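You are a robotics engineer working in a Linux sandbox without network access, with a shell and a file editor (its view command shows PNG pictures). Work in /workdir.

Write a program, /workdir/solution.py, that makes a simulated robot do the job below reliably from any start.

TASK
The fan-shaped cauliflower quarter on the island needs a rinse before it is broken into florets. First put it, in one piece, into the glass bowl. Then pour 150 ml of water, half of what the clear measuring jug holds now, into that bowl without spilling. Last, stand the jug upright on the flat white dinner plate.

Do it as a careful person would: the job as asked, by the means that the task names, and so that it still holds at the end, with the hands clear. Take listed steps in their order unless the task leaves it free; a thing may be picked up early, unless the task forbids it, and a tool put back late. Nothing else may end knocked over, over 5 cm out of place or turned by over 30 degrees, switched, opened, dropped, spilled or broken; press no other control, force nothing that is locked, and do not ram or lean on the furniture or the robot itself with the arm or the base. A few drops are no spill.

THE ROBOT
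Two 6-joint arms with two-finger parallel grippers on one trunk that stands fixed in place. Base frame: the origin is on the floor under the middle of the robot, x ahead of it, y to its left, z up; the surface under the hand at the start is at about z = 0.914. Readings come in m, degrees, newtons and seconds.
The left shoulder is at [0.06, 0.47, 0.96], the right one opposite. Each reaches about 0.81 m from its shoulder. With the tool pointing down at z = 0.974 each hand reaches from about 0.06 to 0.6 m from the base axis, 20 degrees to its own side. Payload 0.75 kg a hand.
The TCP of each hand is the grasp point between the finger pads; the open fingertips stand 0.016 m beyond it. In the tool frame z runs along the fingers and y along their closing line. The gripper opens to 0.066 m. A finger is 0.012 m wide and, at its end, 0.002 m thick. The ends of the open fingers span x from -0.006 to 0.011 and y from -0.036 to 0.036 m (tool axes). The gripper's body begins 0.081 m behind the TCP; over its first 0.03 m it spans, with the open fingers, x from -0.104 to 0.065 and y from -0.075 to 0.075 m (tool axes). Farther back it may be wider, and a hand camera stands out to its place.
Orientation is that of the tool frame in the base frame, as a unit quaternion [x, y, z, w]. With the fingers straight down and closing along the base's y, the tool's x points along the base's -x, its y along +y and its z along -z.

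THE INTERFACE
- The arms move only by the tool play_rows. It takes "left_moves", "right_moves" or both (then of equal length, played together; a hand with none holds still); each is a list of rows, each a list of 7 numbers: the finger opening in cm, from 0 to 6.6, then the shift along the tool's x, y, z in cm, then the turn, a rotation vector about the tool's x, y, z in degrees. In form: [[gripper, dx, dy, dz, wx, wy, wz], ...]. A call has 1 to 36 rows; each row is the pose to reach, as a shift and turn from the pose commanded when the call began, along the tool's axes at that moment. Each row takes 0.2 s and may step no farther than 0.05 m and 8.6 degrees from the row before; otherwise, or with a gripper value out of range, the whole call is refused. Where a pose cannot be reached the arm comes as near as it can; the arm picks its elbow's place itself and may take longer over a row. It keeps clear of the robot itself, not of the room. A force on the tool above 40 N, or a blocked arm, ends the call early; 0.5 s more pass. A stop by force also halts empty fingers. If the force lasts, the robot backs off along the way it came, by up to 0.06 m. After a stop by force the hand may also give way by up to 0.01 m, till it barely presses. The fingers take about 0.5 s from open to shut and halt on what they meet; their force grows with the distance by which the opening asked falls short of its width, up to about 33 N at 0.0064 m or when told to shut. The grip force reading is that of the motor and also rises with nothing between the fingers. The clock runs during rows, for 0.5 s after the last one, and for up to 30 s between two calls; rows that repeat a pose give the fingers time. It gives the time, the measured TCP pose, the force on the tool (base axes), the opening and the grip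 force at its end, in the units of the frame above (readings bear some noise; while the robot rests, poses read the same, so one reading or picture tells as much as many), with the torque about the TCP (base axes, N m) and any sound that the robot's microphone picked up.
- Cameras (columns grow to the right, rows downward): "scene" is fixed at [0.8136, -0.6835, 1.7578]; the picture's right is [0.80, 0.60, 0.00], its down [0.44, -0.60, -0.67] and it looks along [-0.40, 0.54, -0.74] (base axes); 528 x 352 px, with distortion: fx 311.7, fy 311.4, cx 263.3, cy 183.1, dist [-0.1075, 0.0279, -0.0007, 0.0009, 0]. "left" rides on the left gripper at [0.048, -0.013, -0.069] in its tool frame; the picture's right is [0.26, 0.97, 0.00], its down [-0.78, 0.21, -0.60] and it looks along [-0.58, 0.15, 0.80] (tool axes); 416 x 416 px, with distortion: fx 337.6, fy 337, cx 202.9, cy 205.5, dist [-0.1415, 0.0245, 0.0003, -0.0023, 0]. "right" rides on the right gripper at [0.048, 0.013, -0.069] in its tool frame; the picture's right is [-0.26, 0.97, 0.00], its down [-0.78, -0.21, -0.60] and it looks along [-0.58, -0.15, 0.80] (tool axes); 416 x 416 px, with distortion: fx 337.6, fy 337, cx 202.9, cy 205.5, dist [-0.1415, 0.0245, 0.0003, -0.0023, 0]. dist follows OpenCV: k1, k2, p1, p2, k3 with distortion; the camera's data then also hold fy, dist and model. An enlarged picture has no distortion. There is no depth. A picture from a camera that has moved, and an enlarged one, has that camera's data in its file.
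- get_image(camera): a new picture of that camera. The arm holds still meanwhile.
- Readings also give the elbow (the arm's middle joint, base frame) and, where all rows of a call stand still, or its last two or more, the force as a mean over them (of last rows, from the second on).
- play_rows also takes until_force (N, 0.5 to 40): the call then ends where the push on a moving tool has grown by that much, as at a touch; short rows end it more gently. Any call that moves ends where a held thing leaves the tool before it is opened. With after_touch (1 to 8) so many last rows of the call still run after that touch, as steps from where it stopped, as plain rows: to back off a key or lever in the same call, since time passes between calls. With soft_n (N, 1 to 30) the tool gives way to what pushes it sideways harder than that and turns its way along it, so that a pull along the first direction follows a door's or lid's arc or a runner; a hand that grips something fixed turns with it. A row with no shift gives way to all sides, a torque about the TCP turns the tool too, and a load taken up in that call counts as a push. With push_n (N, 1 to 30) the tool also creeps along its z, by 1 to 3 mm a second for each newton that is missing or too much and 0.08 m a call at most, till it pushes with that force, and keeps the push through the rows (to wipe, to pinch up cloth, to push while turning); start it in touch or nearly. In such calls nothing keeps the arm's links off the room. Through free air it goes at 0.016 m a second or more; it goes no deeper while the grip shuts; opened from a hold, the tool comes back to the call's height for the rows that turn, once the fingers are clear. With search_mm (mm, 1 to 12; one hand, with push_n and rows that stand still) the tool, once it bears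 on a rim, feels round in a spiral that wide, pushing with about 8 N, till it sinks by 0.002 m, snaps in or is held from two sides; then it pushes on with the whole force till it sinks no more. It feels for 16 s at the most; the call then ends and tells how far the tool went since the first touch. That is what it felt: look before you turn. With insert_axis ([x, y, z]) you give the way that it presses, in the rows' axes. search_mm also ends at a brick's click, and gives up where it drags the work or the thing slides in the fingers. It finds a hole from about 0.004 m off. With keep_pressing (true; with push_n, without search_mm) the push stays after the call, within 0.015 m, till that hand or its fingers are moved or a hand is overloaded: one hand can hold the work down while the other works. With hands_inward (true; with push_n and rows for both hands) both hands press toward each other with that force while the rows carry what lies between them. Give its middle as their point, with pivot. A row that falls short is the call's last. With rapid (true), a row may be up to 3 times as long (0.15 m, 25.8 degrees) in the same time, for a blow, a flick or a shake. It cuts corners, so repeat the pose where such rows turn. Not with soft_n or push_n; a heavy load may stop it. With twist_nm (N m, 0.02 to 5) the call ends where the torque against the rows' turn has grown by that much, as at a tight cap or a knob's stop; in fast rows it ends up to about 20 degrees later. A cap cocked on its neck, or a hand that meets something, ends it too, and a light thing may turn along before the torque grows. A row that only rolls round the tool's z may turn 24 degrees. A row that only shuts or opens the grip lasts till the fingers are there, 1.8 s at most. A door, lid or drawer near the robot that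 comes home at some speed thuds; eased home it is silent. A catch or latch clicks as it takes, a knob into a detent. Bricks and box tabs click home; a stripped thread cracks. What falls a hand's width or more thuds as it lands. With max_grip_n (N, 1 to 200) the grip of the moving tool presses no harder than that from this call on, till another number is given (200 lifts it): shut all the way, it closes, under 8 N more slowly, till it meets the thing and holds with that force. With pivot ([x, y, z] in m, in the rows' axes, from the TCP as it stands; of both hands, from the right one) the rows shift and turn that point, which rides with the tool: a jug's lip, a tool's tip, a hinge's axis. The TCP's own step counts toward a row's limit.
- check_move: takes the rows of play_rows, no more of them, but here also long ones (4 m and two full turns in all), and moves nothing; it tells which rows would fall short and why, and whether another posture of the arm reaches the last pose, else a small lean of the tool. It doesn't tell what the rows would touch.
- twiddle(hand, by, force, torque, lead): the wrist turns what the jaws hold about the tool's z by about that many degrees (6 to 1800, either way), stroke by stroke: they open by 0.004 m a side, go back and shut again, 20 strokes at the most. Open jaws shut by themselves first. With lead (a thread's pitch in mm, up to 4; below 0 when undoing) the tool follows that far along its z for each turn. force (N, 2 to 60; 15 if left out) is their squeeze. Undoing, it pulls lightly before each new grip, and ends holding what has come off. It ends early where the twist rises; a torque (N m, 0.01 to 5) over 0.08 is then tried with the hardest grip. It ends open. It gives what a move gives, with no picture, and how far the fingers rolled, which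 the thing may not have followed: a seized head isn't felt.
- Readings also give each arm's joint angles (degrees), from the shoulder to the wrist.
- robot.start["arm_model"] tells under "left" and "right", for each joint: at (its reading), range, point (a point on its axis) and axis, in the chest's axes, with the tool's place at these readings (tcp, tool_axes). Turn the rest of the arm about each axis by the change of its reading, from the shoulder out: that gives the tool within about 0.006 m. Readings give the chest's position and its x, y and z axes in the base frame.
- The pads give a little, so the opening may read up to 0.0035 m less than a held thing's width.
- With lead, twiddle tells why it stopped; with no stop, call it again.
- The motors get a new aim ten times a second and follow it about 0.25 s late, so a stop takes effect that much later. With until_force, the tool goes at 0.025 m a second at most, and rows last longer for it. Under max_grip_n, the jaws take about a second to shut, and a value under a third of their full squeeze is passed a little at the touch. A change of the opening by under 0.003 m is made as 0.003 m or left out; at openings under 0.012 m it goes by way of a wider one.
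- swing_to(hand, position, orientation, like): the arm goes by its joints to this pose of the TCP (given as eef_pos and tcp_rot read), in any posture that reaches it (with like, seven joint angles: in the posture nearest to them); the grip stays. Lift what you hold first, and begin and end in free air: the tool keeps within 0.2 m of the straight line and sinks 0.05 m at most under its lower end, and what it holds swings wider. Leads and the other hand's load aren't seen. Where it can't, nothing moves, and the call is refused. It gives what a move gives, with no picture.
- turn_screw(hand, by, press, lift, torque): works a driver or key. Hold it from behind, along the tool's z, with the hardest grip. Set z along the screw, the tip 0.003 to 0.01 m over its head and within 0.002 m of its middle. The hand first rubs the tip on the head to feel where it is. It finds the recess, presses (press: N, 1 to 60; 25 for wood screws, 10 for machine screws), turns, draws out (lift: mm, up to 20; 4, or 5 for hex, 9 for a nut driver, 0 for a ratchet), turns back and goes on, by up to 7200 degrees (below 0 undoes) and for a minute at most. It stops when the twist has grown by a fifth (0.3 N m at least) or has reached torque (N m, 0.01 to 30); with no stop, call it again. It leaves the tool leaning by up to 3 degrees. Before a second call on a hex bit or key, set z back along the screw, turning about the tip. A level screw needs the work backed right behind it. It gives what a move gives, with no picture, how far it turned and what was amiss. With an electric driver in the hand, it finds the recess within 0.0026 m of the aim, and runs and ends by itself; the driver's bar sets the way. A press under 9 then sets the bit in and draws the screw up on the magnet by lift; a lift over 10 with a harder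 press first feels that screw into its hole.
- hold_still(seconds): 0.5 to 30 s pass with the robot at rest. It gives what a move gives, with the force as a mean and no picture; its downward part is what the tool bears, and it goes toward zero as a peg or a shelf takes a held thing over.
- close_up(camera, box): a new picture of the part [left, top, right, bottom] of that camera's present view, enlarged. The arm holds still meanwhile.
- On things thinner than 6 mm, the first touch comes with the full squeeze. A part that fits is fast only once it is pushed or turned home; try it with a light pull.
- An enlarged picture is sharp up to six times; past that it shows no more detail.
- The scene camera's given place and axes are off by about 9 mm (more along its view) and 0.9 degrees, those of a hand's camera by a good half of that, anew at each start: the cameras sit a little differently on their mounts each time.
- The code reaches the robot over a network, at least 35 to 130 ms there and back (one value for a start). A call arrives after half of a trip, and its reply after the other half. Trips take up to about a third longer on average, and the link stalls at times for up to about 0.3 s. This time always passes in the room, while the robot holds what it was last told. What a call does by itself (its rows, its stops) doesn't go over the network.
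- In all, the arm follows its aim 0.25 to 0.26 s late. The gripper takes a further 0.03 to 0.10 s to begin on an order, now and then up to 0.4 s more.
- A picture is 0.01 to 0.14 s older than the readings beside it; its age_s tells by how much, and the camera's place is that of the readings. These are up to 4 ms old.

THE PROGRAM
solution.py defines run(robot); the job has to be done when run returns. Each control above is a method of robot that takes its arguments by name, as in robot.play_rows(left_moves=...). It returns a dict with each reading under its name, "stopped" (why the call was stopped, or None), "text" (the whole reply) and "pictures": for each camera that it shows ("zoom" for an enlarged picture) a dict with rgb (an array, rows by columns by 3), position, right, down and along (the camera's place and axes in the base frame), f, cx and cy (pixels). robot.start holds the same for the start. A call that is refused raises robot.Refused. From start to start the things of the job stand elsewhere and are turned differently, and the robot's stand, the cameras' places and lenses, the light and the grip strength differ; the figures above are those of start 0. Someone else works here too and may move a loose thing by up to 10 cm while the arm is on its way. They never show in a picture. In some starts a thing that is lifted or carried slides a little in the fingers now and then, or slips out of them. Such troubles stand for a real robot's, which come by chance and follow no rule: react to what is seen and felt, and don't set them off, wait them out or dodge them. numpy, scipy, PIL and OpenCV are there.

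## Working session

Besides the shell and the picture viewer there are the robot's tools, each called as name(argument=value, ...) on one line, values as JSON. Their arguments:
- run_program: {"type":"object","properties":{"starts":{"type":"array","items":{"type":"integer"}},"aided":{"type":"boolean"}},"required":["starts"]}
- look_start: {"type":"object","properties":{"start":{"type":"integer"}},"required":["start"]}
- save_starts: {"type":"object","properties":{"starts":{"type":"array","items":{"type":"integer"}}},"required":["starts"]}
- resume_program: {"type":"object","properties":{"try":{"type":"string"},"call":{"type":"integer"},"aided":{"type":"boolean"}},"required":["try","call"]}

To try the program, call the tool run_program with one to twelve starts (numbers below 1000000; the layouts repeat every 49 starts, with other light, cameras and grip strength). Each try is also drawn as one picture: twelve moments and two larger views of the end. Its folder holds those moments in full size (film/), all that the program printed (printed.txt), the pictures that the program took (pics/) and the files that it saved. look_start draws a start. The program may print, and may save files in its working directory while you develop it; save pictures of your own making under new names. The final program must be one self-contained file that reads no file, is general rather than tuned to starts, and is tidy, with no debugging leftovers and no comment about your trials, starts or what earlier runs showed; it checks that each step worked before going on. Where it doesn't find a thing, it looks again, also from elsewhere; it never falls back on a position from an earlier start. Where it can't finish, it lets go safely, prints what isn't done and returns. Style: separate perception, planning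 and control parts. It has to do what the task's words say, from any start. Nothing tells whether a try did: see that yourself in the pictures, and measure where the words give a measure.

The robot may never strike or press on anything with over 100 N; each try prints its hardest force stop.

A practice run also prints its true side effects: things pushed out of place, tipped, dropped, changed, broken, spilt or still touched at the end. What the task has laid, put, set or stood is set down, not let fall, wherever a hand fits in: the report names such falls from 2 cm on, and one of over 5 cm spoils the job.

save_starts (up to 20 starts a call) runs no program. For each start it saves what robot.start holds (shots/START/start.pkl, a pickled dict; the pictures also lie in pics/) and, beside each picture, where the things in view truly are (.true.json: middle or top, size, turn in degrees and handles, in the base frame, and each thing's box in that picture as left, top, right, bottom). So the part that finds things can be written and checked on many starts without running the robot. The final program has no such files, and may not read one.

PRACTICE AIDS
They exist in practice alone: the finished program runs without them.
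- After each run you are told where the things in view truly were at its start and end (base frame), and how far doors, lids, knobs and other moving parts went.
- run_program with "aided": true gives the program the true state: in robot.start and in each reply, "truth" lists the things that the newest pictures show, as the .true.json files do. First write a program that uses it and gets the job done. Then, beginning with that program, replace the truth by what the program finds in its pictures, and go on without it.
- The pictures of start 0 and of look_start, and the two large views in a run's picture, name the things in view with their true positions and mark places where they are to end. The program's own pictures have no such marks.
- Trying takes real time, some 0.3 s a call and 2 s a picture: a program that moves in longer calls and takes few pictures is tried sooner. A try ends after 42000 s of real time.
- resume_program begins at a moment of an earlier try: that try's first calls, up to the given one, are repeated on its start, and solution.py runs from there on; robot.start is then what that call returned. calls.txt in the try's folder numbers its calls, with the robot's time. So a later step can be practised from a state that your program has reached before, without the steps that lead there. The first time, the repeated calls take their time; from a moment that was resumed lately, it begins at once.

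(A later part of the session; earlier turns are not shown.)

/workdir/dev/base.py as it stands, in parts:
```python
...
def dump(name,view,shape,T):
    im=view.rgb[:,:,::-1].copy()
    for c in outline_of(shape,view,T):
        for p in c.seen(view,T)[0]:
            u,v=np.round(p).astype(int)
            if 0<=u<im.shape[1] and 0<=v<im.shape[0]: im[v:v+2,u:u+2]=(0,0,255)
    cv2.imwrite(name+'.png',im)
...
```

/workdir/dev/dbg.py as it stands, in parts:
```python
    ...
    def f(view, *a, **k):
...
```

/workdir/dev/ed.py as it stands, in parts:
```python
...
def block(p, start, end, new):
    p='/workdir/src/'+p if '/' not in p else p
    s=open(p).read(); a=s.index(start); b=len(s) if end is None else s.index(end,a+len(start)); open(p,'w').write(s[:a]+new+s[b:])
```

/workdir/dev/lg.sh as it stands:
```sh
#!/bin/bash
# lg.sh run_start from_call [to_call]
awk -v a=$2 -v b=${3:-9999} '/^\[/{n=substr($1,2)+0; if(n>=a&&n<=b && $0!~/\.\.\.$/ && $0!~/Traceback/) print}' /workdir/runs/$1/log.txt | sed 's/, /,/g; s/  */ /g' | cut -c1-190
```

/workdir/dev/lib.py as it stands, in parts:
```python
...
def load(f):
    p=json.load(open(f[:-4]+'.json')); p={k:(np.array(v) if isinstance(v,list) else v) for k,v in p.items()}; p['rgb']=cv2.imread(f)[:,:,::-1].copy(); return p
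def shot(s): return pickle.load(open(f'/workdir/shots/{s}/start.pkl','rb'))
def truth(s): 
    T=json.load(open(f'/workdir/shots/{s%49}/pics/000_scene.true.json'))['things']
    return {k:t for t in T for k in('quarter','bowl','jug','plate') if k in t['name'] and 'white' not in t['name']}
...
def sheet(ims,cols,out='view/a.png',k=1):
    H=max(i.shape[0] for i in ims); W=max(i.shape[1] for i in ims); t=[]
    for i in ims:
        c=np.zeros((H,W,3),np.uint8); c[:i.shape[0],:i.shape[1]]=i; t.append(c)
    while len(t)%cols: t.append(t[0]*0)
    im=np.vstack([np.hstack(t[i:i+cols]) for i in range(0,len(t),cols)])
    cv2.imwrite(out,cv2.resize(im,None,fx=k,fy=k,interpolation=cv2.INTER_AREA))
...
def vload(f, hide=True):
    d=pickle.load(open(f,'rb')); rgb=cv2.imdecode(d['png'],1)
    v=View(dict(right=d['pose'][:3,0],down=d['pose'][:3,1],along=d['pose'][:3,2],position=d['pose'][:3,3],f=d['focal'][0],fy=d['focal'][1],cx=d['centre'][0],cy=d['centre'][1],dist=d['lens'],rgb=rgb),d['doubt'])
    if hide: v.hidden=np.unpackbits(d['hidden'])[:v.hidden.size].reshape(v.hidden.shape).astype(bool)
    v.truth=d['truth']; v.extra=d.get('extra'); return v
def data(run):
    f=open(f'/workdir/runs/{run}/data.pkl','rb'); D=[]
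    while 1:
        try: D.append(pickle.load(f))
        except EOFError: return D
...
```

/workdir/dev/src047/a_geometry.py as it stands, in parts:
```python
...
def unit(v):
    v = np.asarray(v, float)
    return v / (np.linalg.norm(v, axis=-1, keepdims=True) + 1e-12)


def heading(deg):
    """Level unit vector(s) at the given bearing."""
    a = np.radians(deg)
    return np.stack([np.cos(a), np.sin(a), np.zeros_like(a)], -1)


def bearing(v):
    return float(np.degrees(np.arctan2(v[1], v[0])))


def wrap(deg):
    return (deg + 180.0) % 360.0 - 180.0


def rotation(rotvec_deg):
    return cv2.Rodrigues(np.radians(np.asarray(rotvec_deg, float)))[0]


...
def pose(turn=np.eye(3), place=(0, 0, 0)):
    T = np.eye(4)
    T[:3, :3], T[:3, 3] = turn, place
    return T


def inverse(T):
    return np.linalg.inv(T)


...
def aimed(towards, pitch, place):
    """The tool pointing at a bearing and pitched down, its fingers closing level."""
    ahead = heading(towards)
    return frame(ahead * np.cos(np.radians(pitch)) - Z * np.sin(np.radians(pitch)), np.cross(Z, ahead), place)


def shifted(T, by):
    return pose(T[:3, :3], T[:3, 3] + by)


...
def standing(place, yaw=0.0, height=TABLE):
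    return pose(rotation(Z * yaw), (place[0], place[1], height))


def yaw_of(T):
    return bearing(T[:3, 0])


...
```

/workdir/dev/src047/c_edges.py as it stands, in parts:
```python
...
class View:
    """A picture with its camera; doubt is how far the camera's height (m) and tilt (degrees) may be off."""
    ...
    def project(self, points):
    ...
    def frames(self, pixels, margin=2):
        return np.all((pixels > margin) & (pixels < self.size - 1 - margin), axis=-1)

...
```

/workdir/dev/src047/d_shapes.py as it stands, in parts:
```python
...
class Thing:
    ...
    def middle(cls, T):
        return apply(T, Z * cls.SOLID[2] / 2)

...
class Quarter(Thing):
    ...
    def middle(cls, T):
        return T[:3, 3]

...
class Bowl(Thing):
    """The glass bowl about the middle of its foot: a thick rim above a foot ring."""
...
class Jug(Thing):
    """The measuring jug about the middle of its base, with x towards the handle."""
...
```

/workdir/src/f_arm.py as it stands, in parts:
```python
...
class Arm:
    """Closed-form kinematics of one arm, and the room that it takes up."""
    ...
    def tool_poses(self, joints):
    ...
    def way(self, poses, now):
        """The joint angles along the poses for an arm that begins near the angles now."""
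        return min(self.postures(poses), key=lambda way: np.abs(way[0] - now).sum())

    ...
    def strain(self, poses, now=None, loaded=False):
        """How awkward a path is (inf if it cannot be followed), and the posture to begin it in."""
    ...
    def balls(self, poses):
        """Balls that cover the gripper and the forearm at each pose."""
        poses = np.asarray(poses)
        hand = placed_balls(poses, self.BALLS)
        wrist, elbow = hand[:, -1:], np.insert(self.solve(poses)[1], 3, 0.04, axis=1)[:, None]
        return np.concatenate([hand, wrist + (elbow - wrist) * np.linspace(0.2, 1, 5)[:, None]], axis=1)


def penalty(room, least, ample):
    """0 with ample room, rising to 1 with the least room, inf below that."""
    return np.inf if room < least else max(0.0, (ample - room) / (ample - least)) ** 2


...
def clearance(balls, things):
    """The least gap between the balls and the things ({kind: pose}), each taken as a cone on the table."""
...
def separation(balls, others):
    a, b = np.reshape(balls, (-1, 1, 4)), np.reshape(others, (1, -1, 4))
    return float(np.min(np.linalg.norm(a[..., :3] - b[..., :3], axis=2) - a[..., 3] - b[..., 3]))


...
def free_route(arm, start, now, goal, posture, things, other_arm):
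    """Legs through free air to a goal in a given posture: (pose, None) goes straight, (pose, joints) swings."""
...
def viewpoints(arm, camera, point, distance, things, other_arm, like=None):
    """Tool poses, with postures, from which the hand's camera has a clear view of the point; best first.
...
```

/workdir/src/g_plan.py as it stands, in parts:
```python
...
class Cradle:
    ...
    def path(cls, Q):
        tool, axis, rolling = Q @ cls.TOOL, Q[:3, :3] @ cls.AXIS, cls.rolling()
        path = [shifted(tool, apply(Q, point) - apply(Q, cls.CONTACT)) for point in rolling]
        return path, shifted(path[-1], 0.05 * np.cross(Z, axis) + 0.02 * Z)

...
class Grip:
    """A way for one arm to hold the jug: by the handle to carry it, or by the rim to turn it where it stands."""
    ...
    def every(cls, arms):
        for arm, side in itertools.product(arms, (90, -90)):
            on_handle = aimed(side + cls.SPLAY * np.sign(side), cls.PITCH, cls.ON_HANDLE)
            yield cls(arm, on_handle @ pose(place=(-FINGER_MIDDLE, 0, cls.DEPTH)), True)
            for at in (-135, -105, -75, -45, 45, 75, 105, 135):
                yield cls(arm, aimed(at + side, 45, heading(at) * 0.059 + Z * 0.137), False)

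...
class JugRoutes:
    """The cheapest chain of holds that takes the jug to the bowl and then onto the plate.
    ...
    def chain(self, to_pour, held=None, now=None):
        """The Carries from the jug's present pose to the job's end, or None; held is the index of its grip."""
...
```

```bash
cd /workdir; for s in 61 62 64 65 66 67 68 70 71 75 76 77; do echo -n "$s: "; awk '/close_in ok/{l=""} /width/{l=l" "$3*1000} /plan .* (rim|handle)/{k=$4; h=substr($3,1,1)} /take (ok|SETB)/{if(k=="handle") printf " | %s%s",h,l} /let_go \.\.\./{if(k=="handle") printf " ->%s", w*1000} /w=0/{match($0,/w=[0-9.]+/); w=substr($0,RSTART+2,RLENGTH-2)} END{print ""}' runs/048_start$s/log.txt; done; python3 - <<'E'
exec(open('/workdir/dev/lib.py').read())
for run,a,b in (('048_start62',214,221),('048_start66',139,146),('048_start71',226,230)):
    print(run); st=shot(0); arm=Arm('left',st)
    for d in data(run):
        if a<=d['n']<=b: print(d['n'],d['q'],'goal q',arm.way([d['goal']],d['q'])[0].round(),d['goal'][:3,3],((d['pose']-d['goal'])[:3,3]*1000).round(),d['text'].split('\n')[0][:230])
E
```

```text
61:  | r 8.6 10 ->10 | r 9.6 8.4 9.6 ->10 | r 9.2 6.8 9.6 ->9.6
62:  | l 9.3 6.8 9.9 ->9.7 | r 8.6 9.9 ->9.7
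64:  | r 9.7 9 10.1 ->11.2 | l 9.7 9.7 9.7 ->8.6 | r 8.6 9.7 ->9.7
65:  | r 9.9 9.5 9.5 ->9.5 | l 9.9 8.5 9.9 ->9.5 | r 8.8 9.9 ->9.5
66:  | r 9.6 8 10 ->9.6 | l 6.8 10 ->9.6 | r 6.8 9.6 ->9.6 | l 8.8 10 ->9.6 | r 9.6 8.4 9.6 ->9.6
67:  | r 9.8 9.1 9.8 ->9.9 | l 9.4 8.3 10.1 ->9.5 | r 8.5 9.8 ->9.7
68:  | l 9.9 9.8 9.8 ->9.8 | r 8.3 9.9 ->9.8
70:  | r 9.9 8.3 9.9 ->10.8 | l 9.2 6.9 10.1 ->9.9 | r 9.9 8.3 9.9 ->9.4
71:  | r 10 7.6 10 ->9.7 | l 10 8.6 10 ->9.5 | r 9.5 8.4 9.7 ->9.7
75:  | l 8.8 9.9 ->9.5 | r 9.3 8.4 9.6 ->9.5
76:  | r 9.6 8.3 9.6 ->9.6 | l 4.9 9.9 ->9.6 | r 8.6 9.6 ->9.6 | r 8.6 9.6 | r 8.6 9.6 | r 8.6 9.6 | r 8.6 9.6 | r 8.6 9.6 | r 8.6 9.6 | r 8.6 9.6
77:  | r 9.7 8.9 9.7 ->10.3 | r 8.6 10.5 ->10 | r 10 8.6 10 ->10 | r 8.4 10 ->10.3 | r 9.5 8.4 10.5 ->10.5 | r 9.7 8.4 9.7 ->10
048_start62
215 [ 95.2  -5.1 116.8 -68.7  41.   84.8] goal q [ 95.  -5. 117. -70.  41.  85.] [0.144 0.028 1.052] [-1. -1.  2.] time: 328.6
216 [ 74.4  -1.  112.5 -13.6   8.4   9.5] goal q [ 67.   3. 107.  49.  15. -60.] [ 0.229 -0.03   1.052] [-26.  13.   0.] time: 331.1
217 [ 66.2   0.8 110.4  33.9  10.4 -37.7] goal q [ 67.   3. 107.  49.  15. -60.] [ 0.229 -0.03   1.052] [21. 20.  0.] time: 332.3
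218 [ 73.1   4.6 106.5  33.1  11.6 -36.7] goal q [ 67.   3. 107.  49.  15. -60.] [ 0.229 -0.03   1.052] [-35. -17.  -7.] time: 333.5
219 [ 68.3  -2.6 113.8  28.4  11.3 -31.6] goal q [ 67.   3. 107.  49.  15. -60.] [ 0.229 -0.03   1.052] [-3. 32. -1.] time: 334.6
220 [ 67.2   2.9 116.1   5.6   2.9  -8.8] goal q [ 67.   4. 109.  58.  13. -69.] [ 0.229 -0.03   1.037] [ 26.  32. -31.] time: 336.3
221 [ 99.6  -1.3 116.5 -63.9  60.9  99.8] goal q [ 71.  24.  90. -67.  21.  79.] [ 0.318 -0.088  0.985] [-166.  157.   38.] time: 344.9
048_start66
139 [ 74.9  32.   65.4 -63.8  71.2  86.2] goal q [ 75.  32.  65. -64.  72.  86.] [ 0.37  -0.026  1.054] [-0. -1. -0.] time: 222.4
141 [ 74.9  32.   65.3 -63.8  71.3  86.2] goal q [ 75.  32.  65. -64.  72.  86.] [ 0.37  -0.026  1.054] [-0. -1. -0.] time: 224.6
142 [ 62.4 -33.9 143.1 -11.8   9.    8.7] goal q [ 24. -46. 151.  67.  54. -92.] [0.193 0.248 1.041] [ 31. -77.   9.] time: 230.8
143 [ 62.3 -34.  143.1 -10.7   9.    7.8] goal q [ 24. -46. 151.  67.  54. -92.] [0.193 0.248 1.041] [ 31. -77.  10.] time: 231.6
144 [ 66.7  56.7  14.3 -60.8  87.1  66. ] goal q [ 75.  34.  75. -67.  65. 100.] [ 0.37  -0.025  0.987] [91.  6. 97.] time: 238.6
145 [ 66.6  56.2  15.4 -60.8  86.9  66.5] goal q [ 75.  34.  75. -67.  65. 100.] [ 0.37  -0.025  0.987] [91.  6. 96.] time: 239.6
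146 [ 66.6  56.2  15.8 -61.5  86.9  65.6] goal q [ 75.  34.  75. -67.  65. 100.] [ 0.37  -0.025  0.987] [92.  7. 96.] time: 241.4
048_start71
227 [ 74.3   5.5 106.2 -71.3  34.5  85.1] goal q [ 75.   6. 106. -72.  35.  85.] [0.3   0.009 1.05 ] [-0.  2. -3.] time: 370.2
228 [ 63.6   3.9 108.3 -14.1   6.2  11.9] goal q [ 53.   9. 102.  69.  27. -84.] [ 0.319 -0.013  1.05 ] [-17.   8.  -2.] time: 372.7
229 [ 75.7   7.5 102.4 -70.5  32.4  83.6] goal q [ 51.  17. 103. -96. -32.  81.] [ 0.321 -0.021  0.983] [-33.   6.  74.] time: 380.7
230 [  60.5   10.6  111.6  128.5    8.6 -130.4] goal q [ 51.  17. 103.  84.  32. -99.] [ 0.321 -0.021  0.983] [-13.   6.  12.] time: 386.6
```

```bash
cd /workdir; python3 - <<'E'
exec(open('/workdir/dev/lib.py').read())
D={d['n']:d for d in data('048_start66')}
for n in (142,144): print(n,D[n]['text'][:1300],'\n aim',D[n]['aim'][:3,3])
for n in range(143,152):
    if n in D: d=D[n]; print(n,d['side'],d['w'],d['pose'][:3,3],d['aim'][:3,3],d['q'])
import collections,re
c=collections.Counter()
for r in glob.glob('runs/048*'):
    for d in data(r[5:]):
        for l in d['text'].split('\n'):
            if not re.match(r'(time|left_|right_|chest)',l): c[(r[-2:],re.sub(r'[-\d.]+','#',l)[:150])]+=1
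for k,v in sorted(c.items()): print(v,k)
E
```

```text
142 time: 230.8
left_eef_pos: [0.224, 0.1702, 1.0498]
left_tcp_rot: [0.456, 0.725, -0.244, 0.454]
left_contact_force: [5.6, -12.5, -1.2]
left_wrist_torque: [0.06, 0.43, 0.0]
left_gripper_width: 0.0096
left_grip_force: 33.1
left_joint angles: [62.4, -33.9, 0.0, 143.1, -11.8, 9.0, 8.7]
left_elbow: [0.0049, 0.5738, 1.242]
left hand out of reach, approached as far as the arm can: row 27 (row 27: the arm can't take that pose from this posture; short by 0.007 m and 2.0 degrees)
right_eef_pos: [0.3023, -0.4701, 1.1541]
right_tcp_rot: [-0.001, 1.0, 0.002, -0.011]
right_contact_force: [1.4, 0.8, 0.5]
right_wrist_torque: [-0.09, -0.13, -0.06]
right_gripper_width: 0.0656
right_grip_force: 0.0
right_joint angles: [-0.1, -18.6, 0.0, 91.1, 0.2, 108.9, -0.3]
right_elbow: [0.021, -0.47, 1.263]
left joints allow a turn about the tool's z of: [180.0, -170.0]
chest position: [-0.0, 0.0001, 0.9603]
chest axes: [[1.0, 0.0, 0.0], [0.0, 1.0, 0.0], [0.0, 0.0, 1.0]] 
 aim [0.193 0.249 1.041]
144 time: 238.6
left_eef_pos: [0.4609, -0.0194, 1.0839]
left_tcp_rot: [-0.066, 0.847, 0.051, 0.525]
left_contact_force: [-3.9, 9.4, -4.0]
left_wrist_torque: [-0.55, -0.32, -0.26]
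left_gripper_width: 0.0096
left_grip_force: 32.8
left_joint angles: [66.7, 56.7, 0.0, 14.3, -60.8, 87.1, 66.0]
left_elbow: [0.1722, 0.2101, 1.075]
left hand out of reach, approached as far as the arm can: row 32 (row 32: the arm is stretched; short by 0.005 m and 1.0 degrees)
right_eef_pos: [0.302, -0.4701, 1.1541]
right_tcp_rot: [-0.001, 1.0, 0.002, -0.011]
right_contact_force: [1.7, 0.6, 0.3]
right_wrist_torque: [0.0, -0.07, -0.03]
right_gripper_width: 0.0656
right_grip_force: 0.2
right_joint angles: [-0.2, -18.6, 0.0, 91.0, 0.2, 108.9, -0.3]
right_elbow: [0.021, -0.47, 1.263]
left joints allow a turn about the tool's z of: [240.0, -110.0]
chest position: [0.0001, 0.0001, 0.9603]
chest axes: [[1.0, 0.0, -0.0001], [0.0, 1.0, 0.0], [0.0001, 0.0, 1.0]] 
 aim [ 0.368 -0.021  1.07 ]
143 left 0.0096 [0.224 0.171 1.05 ] [0.193 0.249 1.041] [ 62.3 -34.  143.1 -10.7   9.    7.8]
144 left 0.0096 [ 0.461 -0.019  1.084] [ 0.368 -0.021  1.07 ] [ 66.7  56.7  14.3 -60.8  87.1  66. ]
145 left 0.0096 [ 0.462 -0.019  1.083] [ 0.374 -0.025  0.999] [ 66.6  56.2  15.4 -60.8  86.9  66.5]
146 left 0.0328 [ 0.462 -0.018  1.083] [ 0.374 -0.025  0.999] [ 66.6  56.2  15.8 -61.5  86.9  65.6]
147 left 0.0328 [ 0.387 -0.032  1.081] [ 0.294 -0.018  1.01 ] [ 74.2  46.9  33.7 -63.1  89.6  78.6]
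148 left 0.0656 [ 0.387 -0.031  1.081] [ 0.294 -0.018  1.01 ] [ 74.2  46.9  33.8 -63.1  89.8  78.2]
149 left 0.0656 [ 0.392 -0.028  1.118] [ 0.371 -0.006  1.149] [ 73.6  53.2  14.5 -63.7  95.   68.6]
150 left 0.0656 [ 0.396 -0.032  1.087] [ 0.38  -0.015  1.125] [ 73.4  56.4  14.1 -63.8  95.4  67.9]
151 left 0.0656 [0.317 0.275 1.204] [0.311 0.281 1.213] [ 37.3   1.2  60.   -0.2 120.5  37.3]
46 ('61', "left joints allow a turn about the tool's z of: [#, #]")
178 ('61', "right joints allow a turn about the tool's z of: [#, #]")
1 ('62', "left hand out of reach, approached as far as the arm can: row # (row #: the arm can't take that pose from this posture; short by # m and # degrees)")
100 ('62', "left joints allow a turn about the tool's z of: [#, #]")
58 ('62', "right joints allow a turn about the tool's z of: [#, #]")
102 ('64', "left joints allow a turn about the tool's z of: [#, #]")
70 ('64', "right joints allow a turn about the tool's z of: [#, #]")
84 ('65', "left joints allow a turn about the tool's z of: [#, #]")
81 ('65', "right joints allow a turn about the tool's z of: [#, #]")
1 ('66', "left hand out of reach, approached as far as the arm can: row # (row #: the arm can't take that pose from this posture; short by # m and # degrees)")
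4 ('66', 'left hand out of reach, approached as far as the arm can: row # (row #: the arm is stretched; short by # m and # degrees)')
113 ('66', "left joints allow a turn about the tool's z of: [#, #]")
92 ('66', "right joints allow a turn about the tool's z of: [#, #]")
96 ('67', "left joints allow a turn about the tool's z of: [#, #]")
75 ('67', "right joints allow a turn about the tool's z of: [#, #]")
119 ('68', "left joints allow a turn about the tool's z of: [#, #]")
46 ('68', "right joints allow a turn about the tool's z of: [#, #]")
121 ('70', "left joints allow a turn about the tool's z of: [#, #]")
71 ('70', "right joints allow a turn about the tool's z of: [#, #]")
1 ('71', 'left hand out of reach, approached as far as the arm can: row # (row #: joint # at its end (# is at the shoulder); short by # m and # degrees)')
1 ('71', "left hand out of reach, approached as far as the arm can: row # (row #: the arm can't take that pose from this posture; short by # m and # degrees)")
103 ('71', "left joints allow a turn about the tool's z of: [#, #]")
72 ('71', "right joints allow a turn about the tool's z of: [#, #]")
1 ('75', "left hand out of reach, approached as far as the arm can: row # (row #: the arm can't take that pose from this posture; short by # m and # degrees)")
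90 ('75', "left joints allow a turn about the tool's z of: [#, #]")
47 ('75', "right joints allow a turn about the tool's z of: [#, #]")
118 ('76', "left joints allow a turn about the tool's z of: [#, #]")
116 ('76', "right joints allow a turn about the tool's z of: [#, #]")
1 ('76', 'stopped in row # (right hand): the held thing left the tool; the commanded pose is now the measured one')
38 ('77', "left joints allow a turn about the tool's z of: [#, #]")
1 ('77', "right hand out of reach, approached as far as the arm can: row # (row #: the arm can't take that pose from this posture; short by # m and # degrees)")
226 ('77', "right joints allow a turn about the tool's z of: [#, #]")
```

```bash
cd /workdir; for s in 61 77; do grep -n "level\|SETBACK\|plan \|REL" runs/048_start$s/log.txt | cut -d: -f2 | cut -c1-110 | head -32 | tail -24 | grep -v "step SETB"; done | head -44; cat > /tmp/m.py <<'E'
exec(open('dev/lib.py').read())
st=shot(0); arms={s:Arm(s,st) for s in ('left','right')}
def P(s): return pose(Rotation.from_quat(st[s+'_tcp_rot']).as_matrix(), st[s+'_eef_pos'])
cam={s:inverse(P(s))@View(st['pictures'][s]).pose for s in arms}
ims=[]
for run,n,obs,bowl in (('048_start61',161,'left',(.409,.111)),('048_start77',225,'left',(.481,.068)),('048_start64',233,'right',(.5,.21))):
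    v=vload(f'runs/{run}/v{n}s.pkl'); f=pickle.load(open(f'runs/{run}/f{n}s_1.pkl','rb')); exp=f[1]
    hold='right' if obs=='left' else 'left'
    th={Bowl:standing(np.array(bowl)),Jug:exp}
    ob=arms[hold].balls([v.extra[hold][0]])[0]
    o=viewpoints(arms[obs],cam[obs],Jug.middle(exp),.42,th,ob)
    print(run,exp[:3,3],len(o),o and (o[0][0][:3,3],o[0][1]), o and free_route(arms[obs],v.extra[obs][0],v.extra[obs][2],*o[0],th,ob) is not None, separation(arms[obs].balls([v.extra[obs][0]]),ob))
    ims.append(cv2.imread(f'runs/{run}/o{n}s.jpg'))
sheet(ims,3)
E
python3 /tmp/m.py
```

```text
[151] plan right handle 165 [0.196, 0.139, 0.966] yaw 165 tilt 0.0 h 0.13
[161]   level 161s 0.56 0.00 187 ml
[176] plan right handle 165 [0.196, 0.139, 0.966] yaw 165 tilt 0.0 h 0.13
[180] plan right handle 165 [0.194, 0.144, 0.966] yaw 165 tilt 0.0 h 0.13
[202] plan right handle 165 [0.197, 0.144, 0.966] yaw 165 tilt 0.0 h 0.13
[212]   level 212s 0.54 0.00 178 ml
[228] plan right handle 165 [0.197, 0.144, 0.966] yaw 165 tilt 0.0 h 0.13
[232] plan right handle 165 [0.194, 0.145, 0.966] yaw 165 tilt 0.0 h 0.13
[261] plan right handle 165 [0.195, 0.144, 0.966] yaw 165 tilt 0.0 h 0.13
[271]   level 271s 0.49 0.53 263 ml
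[275]   level 275s 0.52 0.79 260 ml
[275]   REL 0.52 slid 1  chg [-0.5, 0.7, 1.9] shift [16, -1] w 0.01
[292]   level 292s 0.55 0.59 70 ml
[296]   level 296l 0.58 0.77 202 ml
[300]   level 300s 0.61 0.90 205 ml
[300]   REL 0.61 slid -7  chg [-1.9, 0.0, -0.0] shift [-1, -5] w 0.0096
[315]   level 315s 0.61 0.82 177 ml
[319]   level 319s 0.61 0.83 175 ml
[319]   REL 0.61 slid -7  chg [-1.7, -0.1, 0.5] shift [0, -2] w 0.0096
[333]   level 333s 0.60 0.89 158 ml
[337]   level 337l 0.60 0.83 154 ml
[341]   level 341s 0.59 0.89 158 ml
[181] plan right handle None [0.417, -0.13, 0.914] yaw -135 tilt 0.0 h 0.07
[197] plan right handle 300 [0.563, -0.131, 0.966] yaw -60 tilt 0.0 h 0.07
[201] plan right handle 300 [0.57, -0.129, 0.966] yaw -60 tilt 0.0 h 0.07
[216] plan right handle 300 [0.562, -0.129, 0.966] yaw -60 tilt 0.0 h 0.07
[225]   level 225s 0.41 0.00 374 ml
[239] plan right handle 300 [0.563, -0.129, 0.966] yaw -60 tilt 0.0 h 0.07
[243] plan right handle 300 [0.57, -0.129, 0.966] yaw -60 tilt 0.0 h 0.07
[264] plan right handle None [0.393, -0.122, 0.914] yaw -134 tilt 0.0 h 0.07
[280] plan right handle 165 [0.271, 0.093, 0.966] yaw 165 tilt 0.0 h 0.07
[285] plan right handle 165 [0.265, 0.106, 0.966] yaw 165 tilt 0.0 h 0.07
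[303] plan right handle 165 [0.281, 0.1, 0.966] yaw 165 tilt 0.0 h 0.07
[311]   level 311s 0.63 0.84 310 ml
[315]   level 315s 0.62 0.88 314 ml
[315]   REL 0.62 slid -14  chg [0.8, -2.2, -13.2] shift [1, 9] w 0.0111
[329]   level 329s 0.71 0.80 297 ml
[333]   level 333s 0.72 0.82 297 ml
[333]   REL 0.72 slid -18  chg [4.2, 2.9, -4.4] shift [-1, -5] w 0.01
[352]   level 352s 0.63 0.84 211 ml
[356]   level 356s 0.64 0.85 193 ml
[360]   level 360s 0.62 0.84 195 ml
[360]   REL 0.62 slid -18  chg [4.3, 0.9, -19.3] shift [-9, 5] w 0.0097
[380]   level 380s 0.63 0.82 167 ml
048_start61 [0.197 0.139 0.969] 0 [] [] 0.30824886336954815
048_start77 [ 0.56  -0.128  0.966] 0 [] [] 0.6401275997847359
048_start64 [0.298 0.227 0.966] 0 [] [] 0.6479926762393969
```

View /workdir/view/a.png

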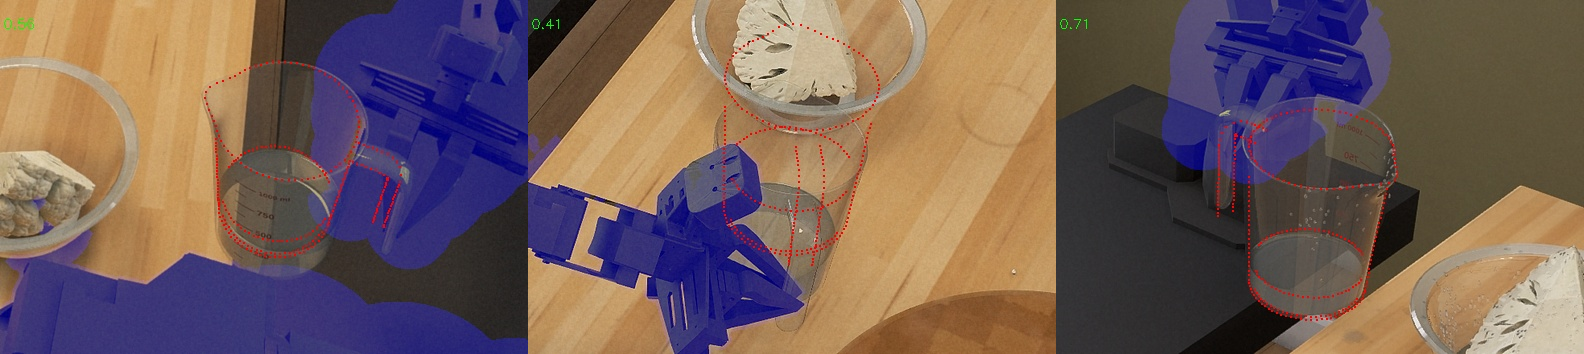

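```bash
cd /workdir; cat dev/t_routes.py
```

```text
exec(open('dev/lib.py').read())
import time
st=shot(0); arms=[Arm(h,st) for h in('left','right')]; grips=list(Grip.every(arms)); rng=np.random.default_rng(int(sys.argv[1]))
for s in range(49):
    t=truth(s); q=t['quarter']['centre']; j=t['jug']
    W={Bowl:standing(t['bowl']['centre']),Plate:standing(t['plate']['centre']),Block:standing((q[0]+.291,q[1]-.53)),Jug:standing(np.array(j['centre'])-.012*heading(j['yaw']),j['yaw'])}
    tab=np.float32([(q[0]-.235,q[1]+.12),(q[0]-.235,-1),(1.2,-1),(1.2,q[1]+.12)])
    if sys.argv[1]!='0':
        for _ in range(99):
            k=[Bowl,Plate,Jug][rng.integers(3)]; V=dict(W); V[k]=turned(shifted(W[k],heading(rng.uniform(0,360))*rng.uniform(.05,.1)),Z*rng.uniform(-30,30),W[k][:3,3])
            if clearance(placed_balls([V[Jug]],Jug.BALLS),without(V,Jug))>.01 and V[k][0,3]>q[0]-.235+.06 and level_distance(V[Plate][:3,3],V[Block][:3,3])>.34: W=V; break
    t0=time.time(); R=JugRoutes(grips,[g.price for g in grips],W,tab,W[Jug],np.array(shot(s)['pictures']['scene']['position'])); C=R.chain(True)
    o=[f"{c.grip.arm.side[0]}{'' if c.grip.carries else 'rim'}{'' if c.side is None else 'P'}{yaw_of(c.path[-1]):.0f}{'^' if c.path[1][2,3]>TABLE+.1 else ''}" +(f"({c.grip.arm.solve([J@c.grip.tool for J in c.path+([] if c.side is None else pouring(c.grip.arm,W[Bowl],c.side,R.TILTS))])[2].min()*1000:.0f})" if c.grip.carries else '') for c in C] if C else ['NONE']
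    if sys.argv[1]=='0' or not C or time.time()-t0>4: print(s,f'{R.before[0]:.1f}',*o,f'{time.time()-t0:.0f}s',end=' | ',flush=True)
```

```bash
cd /workdir; cp -r src dev/src048; head -16 src/a_geometry.py; cat > /tmp/e.py <<'E'
exec(open('dev/ed.py').read())
block('src/f_arm.py','def viewpoints(',None,'''def viewpoints(arm, camera, point, distance, things, other_arm, like=None, beside=0.0):
    """Tool poses, with postures, from which the hand's camera has a clear view of the point; best first.

    The camera is aimed this far beside the point, and postures near the one to be like are favoured.
    """
    options, outward = [], bearing(point - arm.shoulder)
    favoured, weight = (outward, 0.0013) if like is None else (bearing(arm.tool_poses([like])[0][:3, 2]), 0.01)
    for aside, pitch, far in itertools.product(range(-120, 121, 15), (55, 65, 75, 85), (0.8, 1.0, 1.25, 1.6)):
        T = aimed(outward + aside, pitch, np.zeros(3))
        eye = T @ camera @ pose(rotation(X * 7))
        place = point + beside - distance * far * eye[:3, 2]
        T = shifted(T, place - eye[:3, 3])
        cost, posture = arm.strain([T], like)
        if np.isfinite(cost):
            balls, sight = arm.balls([T]), np.insert(np.linspace(place, point, 12)[:-1], 3, 0, axis=1)
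            cost += (penalty(clearance(balls, things), 0.035, 0.07) + penalty(separation(balls, other_arm), 0.07, 0.14)
                     + 2 * penalty(separation(sight, other_arm), -0.05, 0.07) + max(0.5 * (far - 1), 2 * (1 - far))
                     + 0.02 * abs(pitch - 75) + weight * abs(wrap(outward + aside - favoured)))
            options.append((cost, T, posture))
    return [option[1:] for option in sorted(options, key=lambda option: option[0]) if np.isfinite(option[0])]


''')
E
python3 /tmp/e.py; cat > dev/t_obs.py <<'E'
exec(open('dev/lib.py').read())
st=shot(0); arms={h:Arm(h,st) for h in('left','right')}; grips=list(Grip.every(list(arms.values())))
def P(s): return pose(Rotation.from_quat(st[s+'_tcp_rot']).as_matrix(), st[s+'_eef_pos'])
V={s:View(st['pictures'][s]) for s in arms}; cam={s:inverse(P(s))@V[s].pose for s in arms}
import os
if not os.path.exists('/tmp/pours.pkl'):
  out=[]
  for s in range(49):
    t=truth(s); q=t['quarter']['centre']; j=t['jug']
    W={Bowl:standing(t['bowl']['centre']),Plate:standing(t['plate']['centre']),Block:standing((q[0]+.291,q[1]-.53)),Jug:standing(np.array(j['centre'])-.012*heading(j['yaw']),j['yaw'])}
    tab=np.float32([(q[0]-.235,q[1]+.12),(q[0]-.235,-1),(1.2,-1),(1.2,q[1]+.12)])
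    eye=np.array(shot(s)['pictures']['scene']['position'])
    C=JugRoutes(grips,[g.price for g in grips],W,tab,W[Jug],eye).chain(True); c=[c for c in C if c.side is not None][0]
    out.append((s,c.grip.arm.side,c.grip.tool,c.path[-1],{k.__name__:T for k,T in W.items()},eye))
  pickle.dump(out,open('/tmp/pours.pkl','wb'))
for s,h,tool,J,W,eye in pickle.load(open('/tmp/pours.pkl','rb')):
    W={globals()[k]:T for k,T in W.items()}; W[Jug]=J; o='left' if h=='right' else 'right'
    ob=arms[h].balls([J@tool])[0]; m=Jug.middle(J)
    op=viewpoints(arms[o],cam[o],m,.42,W,ob,None,.3*(Bowl.middle(W[Bowl])-m))
    sight=lambda e,p: separation(np.insert(np.linspace(e,p,40),3,0,axis=1),ob)*1000
    r=f'{s}{h[0]}{yaw_of(J):.0f} sc{sight(eye,J[:3,3]):.0f} n{len(op)}'
    if op:
        V[o].pose=op[0][0]@cam[o]; e=V[o].eye
        r+=f' d{np.linalg.norm(e-m):.2f} e{np.degrees(np.arcsin(unit(e-m)[2])):.0f} a{abs(wrap(bearing(e-m)-bearing(W[Bowl][:3,3]-m))):.0f} {"" if V[o].frames(V[o].project(Bowl.middle(W[Bowl])),15) else "NOBOWL"}{"" if free_route(arms[o],P(o),np.delete(st[o+"_joint angles"],2),*op[0],W,ob) else "NOWAY"}'
    print(r,end='| ',flush=True)
E
python3 dev/t_obs.py
```

```text
import collections
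import contextlib
import copy
import heapq
import itertools

import cv2
import numpy as np
from scipy import ndimage
from scipy.spatial.transform import Rotation

# ----------------------------------------------------------------------------
# Geometry
# ----------------------------------------------------------------------------

X, Y, Z = np.eye(3)
0l-135 sc73 n29 d0.36 e38 a156 | 1l-135 sc81 n26 d0.37 e38 a141 | 2l-135 sc85 n27 d0.36 e38 a148 | 3l-150 sc85 n37 d0.37 e37 a124 | 4r-45 sc53 n33 d0.46 e29 a8 | 5r165 sc89 n39 d0.38 e37 a121 | 6l180 sc89 n27 d0.39 e35 a109 | 7l-150 sc89 n37 d0.37 e37 a124 | 8l-135 sc71 n22 d0.36 e39 a159 | 9l-135 sc79 n28 d0.36 e38 a154 | 10l-135 sc80 n24 d0.36 e39 a159 | 11r165 sc89 n40 d0.37 e37 a124 | 12l-135 sc87 n33 d0.36 e38 a148 | 13l-135 sc67 n25 d0.36 e38 a144 | 14l-135 sc27 n17 d0.36 e26 a140 | 15l180 sc89 n20 d0.39 e25 a108 | 16r-45 sc84 n43 d0.46 e29 a11 | 17l-120 sc88 n15 d0.36 e27 a156 | 18l-135 sc89 n24 d0.36 e38 a157 | 19l180 sc89 n20 d0.39 e25 a108 | 20r165 sc49 n39 d0.37 e37 a123 | 21l180 sc72 n24 d0.39 e25 a109 | 22l180 sc89 n20 d0.39 e25 a108 | 23r-60 sc89 n25 d0.47 e20 a21 | 24l-120 sc79 n10 d0.46 e27 a178 | 25l75 sc89 n0| 26r165 sc89 n35 d0.38 e36 a119 | 27l-135 sc69 n23 d0.36 e38 a158 | 28l-150 sc79 n34 d0.37 e37 a134 | 29r165 sc26 n35 d0.38 e36 a119 | 30l-165 sc86 n14 d0.38 e25 a113 | 31l-135 sc77 n30 d0.36 e38 a147 | 32l-135 sc87 n19 d0.36 e26 a140 | 33l-135 sc85 n21 d0.36 e38 a146 | 34l-135 sc76 n25 d0.36 e38 a149 | 35l-135 sc89 n30 d0.36 e38 a148 | 36l-135 sc69 n21 d0.36 e38 a146 | 37l-135 sc84 n22 d0.36 e39 a159 | 38l-165 sc83 n14 d0.38 e25 a113 | 39l180 sc89 n23 d0.39 e24 a104 | 40l-150 sc80 n35 d0.37 e37 a130 | 41l-135 sc61 n22 d0.36 e39 a159 | 42l180 sc89 n20 d0.39 e25 a108 | 43l-135 sc89 n24 d0.36 e38 a157 |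 44l180 sc79 n27 d0.38 e35 a110 | 45l180 sc89 n23 d0.39 e25 a108 | 46l-135 sc66 n24 d0.36 e38 a153 | 47l-135 sc79 n15 d0.36 e26 a139 | 48l-135 sc89 n24 d0.36 e38 a153 | 
```

```bash
cd /workdir; sed -n 173,191p runs/048_start64/calls.txt | tr '\n' ';'; echo; sed -n 234,262p runs/048_start76/calls.txt | tr '\n' ';'; echo; dev/lg.sh 048_start66 255 330 | grep -v "fit \|> " | cut -c1-150 | tail -22
```

```text
173 258.2 s play_rows;174 262.2 s play_rows;175 263.1 s play_rows;176 264.1 s play_rows;177 265.0 s play_rows;178 270.4 s play_rows;179 274.9 s hold_still;180 280.9 s play_rows;181 281.9 s play_rows;182 283.4 s hold_still;183 283.5 s close_up;184 283.9 s close_up;185 284.2 s close_up;186 288.8 s hold_still;187 288.9 s close_up;188 289.2 s close_up;189 289.5 s close_up;190 293.2 s play_rows;191 297.2 s play_rows;
234 397.0 s play_rows;235 402.4 s play_rows;236 406.9 s hold_still;237 413.7 s play_rows;238 414.7 s play_rows;239 416.3 s hold_still;240 416.3 s close_up;241 416.7 s close_up;242 417.0 s close_up;243 419.6 s hold_still;244 419.7 s close_up;245 420.0 s close_up;246 420.3 s close_up;247 421.5 s close_up;248 423.5 s play_rows;249 426.6 s play_rows;250 427.6 s play_rows;251 428.9 s play_rows;252 429.9 s play_rows;253 430.8 s play_rows;254 433.6 s play_rows;255 435.6 s play_rows;256 438.2 s play_rows;257 440.6 s play_rows;258 441.7 s play_rows;259 442.9 s play_rows;260 445.6 s swing_to;261 445.6 s close_up;262 446.5 s close_up;
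[274] left 152 goal 140 next 70.0
[278] still None
[279] tilt ok t=482 w=0.0096 g=33.1 err=[1,0,1] F=9 q=[12.0,-43.0,153.0,69.0,65.0,-105.0] None
[283] level 283s 0.65 0.81 141 ml
[287] level 287s 0.69 0.79 146 ml
[287] water 144 goal 140
[287] REL 0.69 slid -13 chg [2.7,1.2,1.0] shift [0,0] w 0.0096
[288] plan left handle None [0.386,0.096,0.914] yaw 180 tilt 0.0 h 0.07
[292] carry ok t=498 w=0.0096 g=32.9 err=[1,-1,1] F=7 q=[43.0,-8.0,124.0,80.0,35.0,-103.0] None
[300] let_go ok t=515 None
[300] set_down ok t=515 None
[300] step ok t=515 None
[302] done ok t=515 False None
[305] plan right handle None [0.424,-0.236,0.922] yaw 180 tilt 0.0 h 0.07
[309] plan right handle None [0.423,-0.224,0.922] yaw 180 tilt 0.0 h 0.07
[312] close_in ok t=527 w=0.0656 g=0.0 err=[2,0,1] F=14 q=[59.0,11.0,108.0,80.0,22.0,-87.0] None
[316] width 0.0096 at [314,77,1000] None
[319] width 0.0084 at [314,84,1000] None
[322] width 0.0096 at [313,69,1002] None
[322] take ok t=544 w=0.0096 g=33.3 err=[0,-1,2] F=17 q=[58.0,20.0,94.0,73.0,23.0,-81.0] None
[326] lift ok t=550 w=0.0096 g=32.7 err=[1,0,2] F=11 q=[59.0,16.0,87.0,48.0,26.0,-57.0] None
[327] plan right handle None [0.451,-0.253,0.922] yaw 180 tilt 0.0 h 0.07
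```

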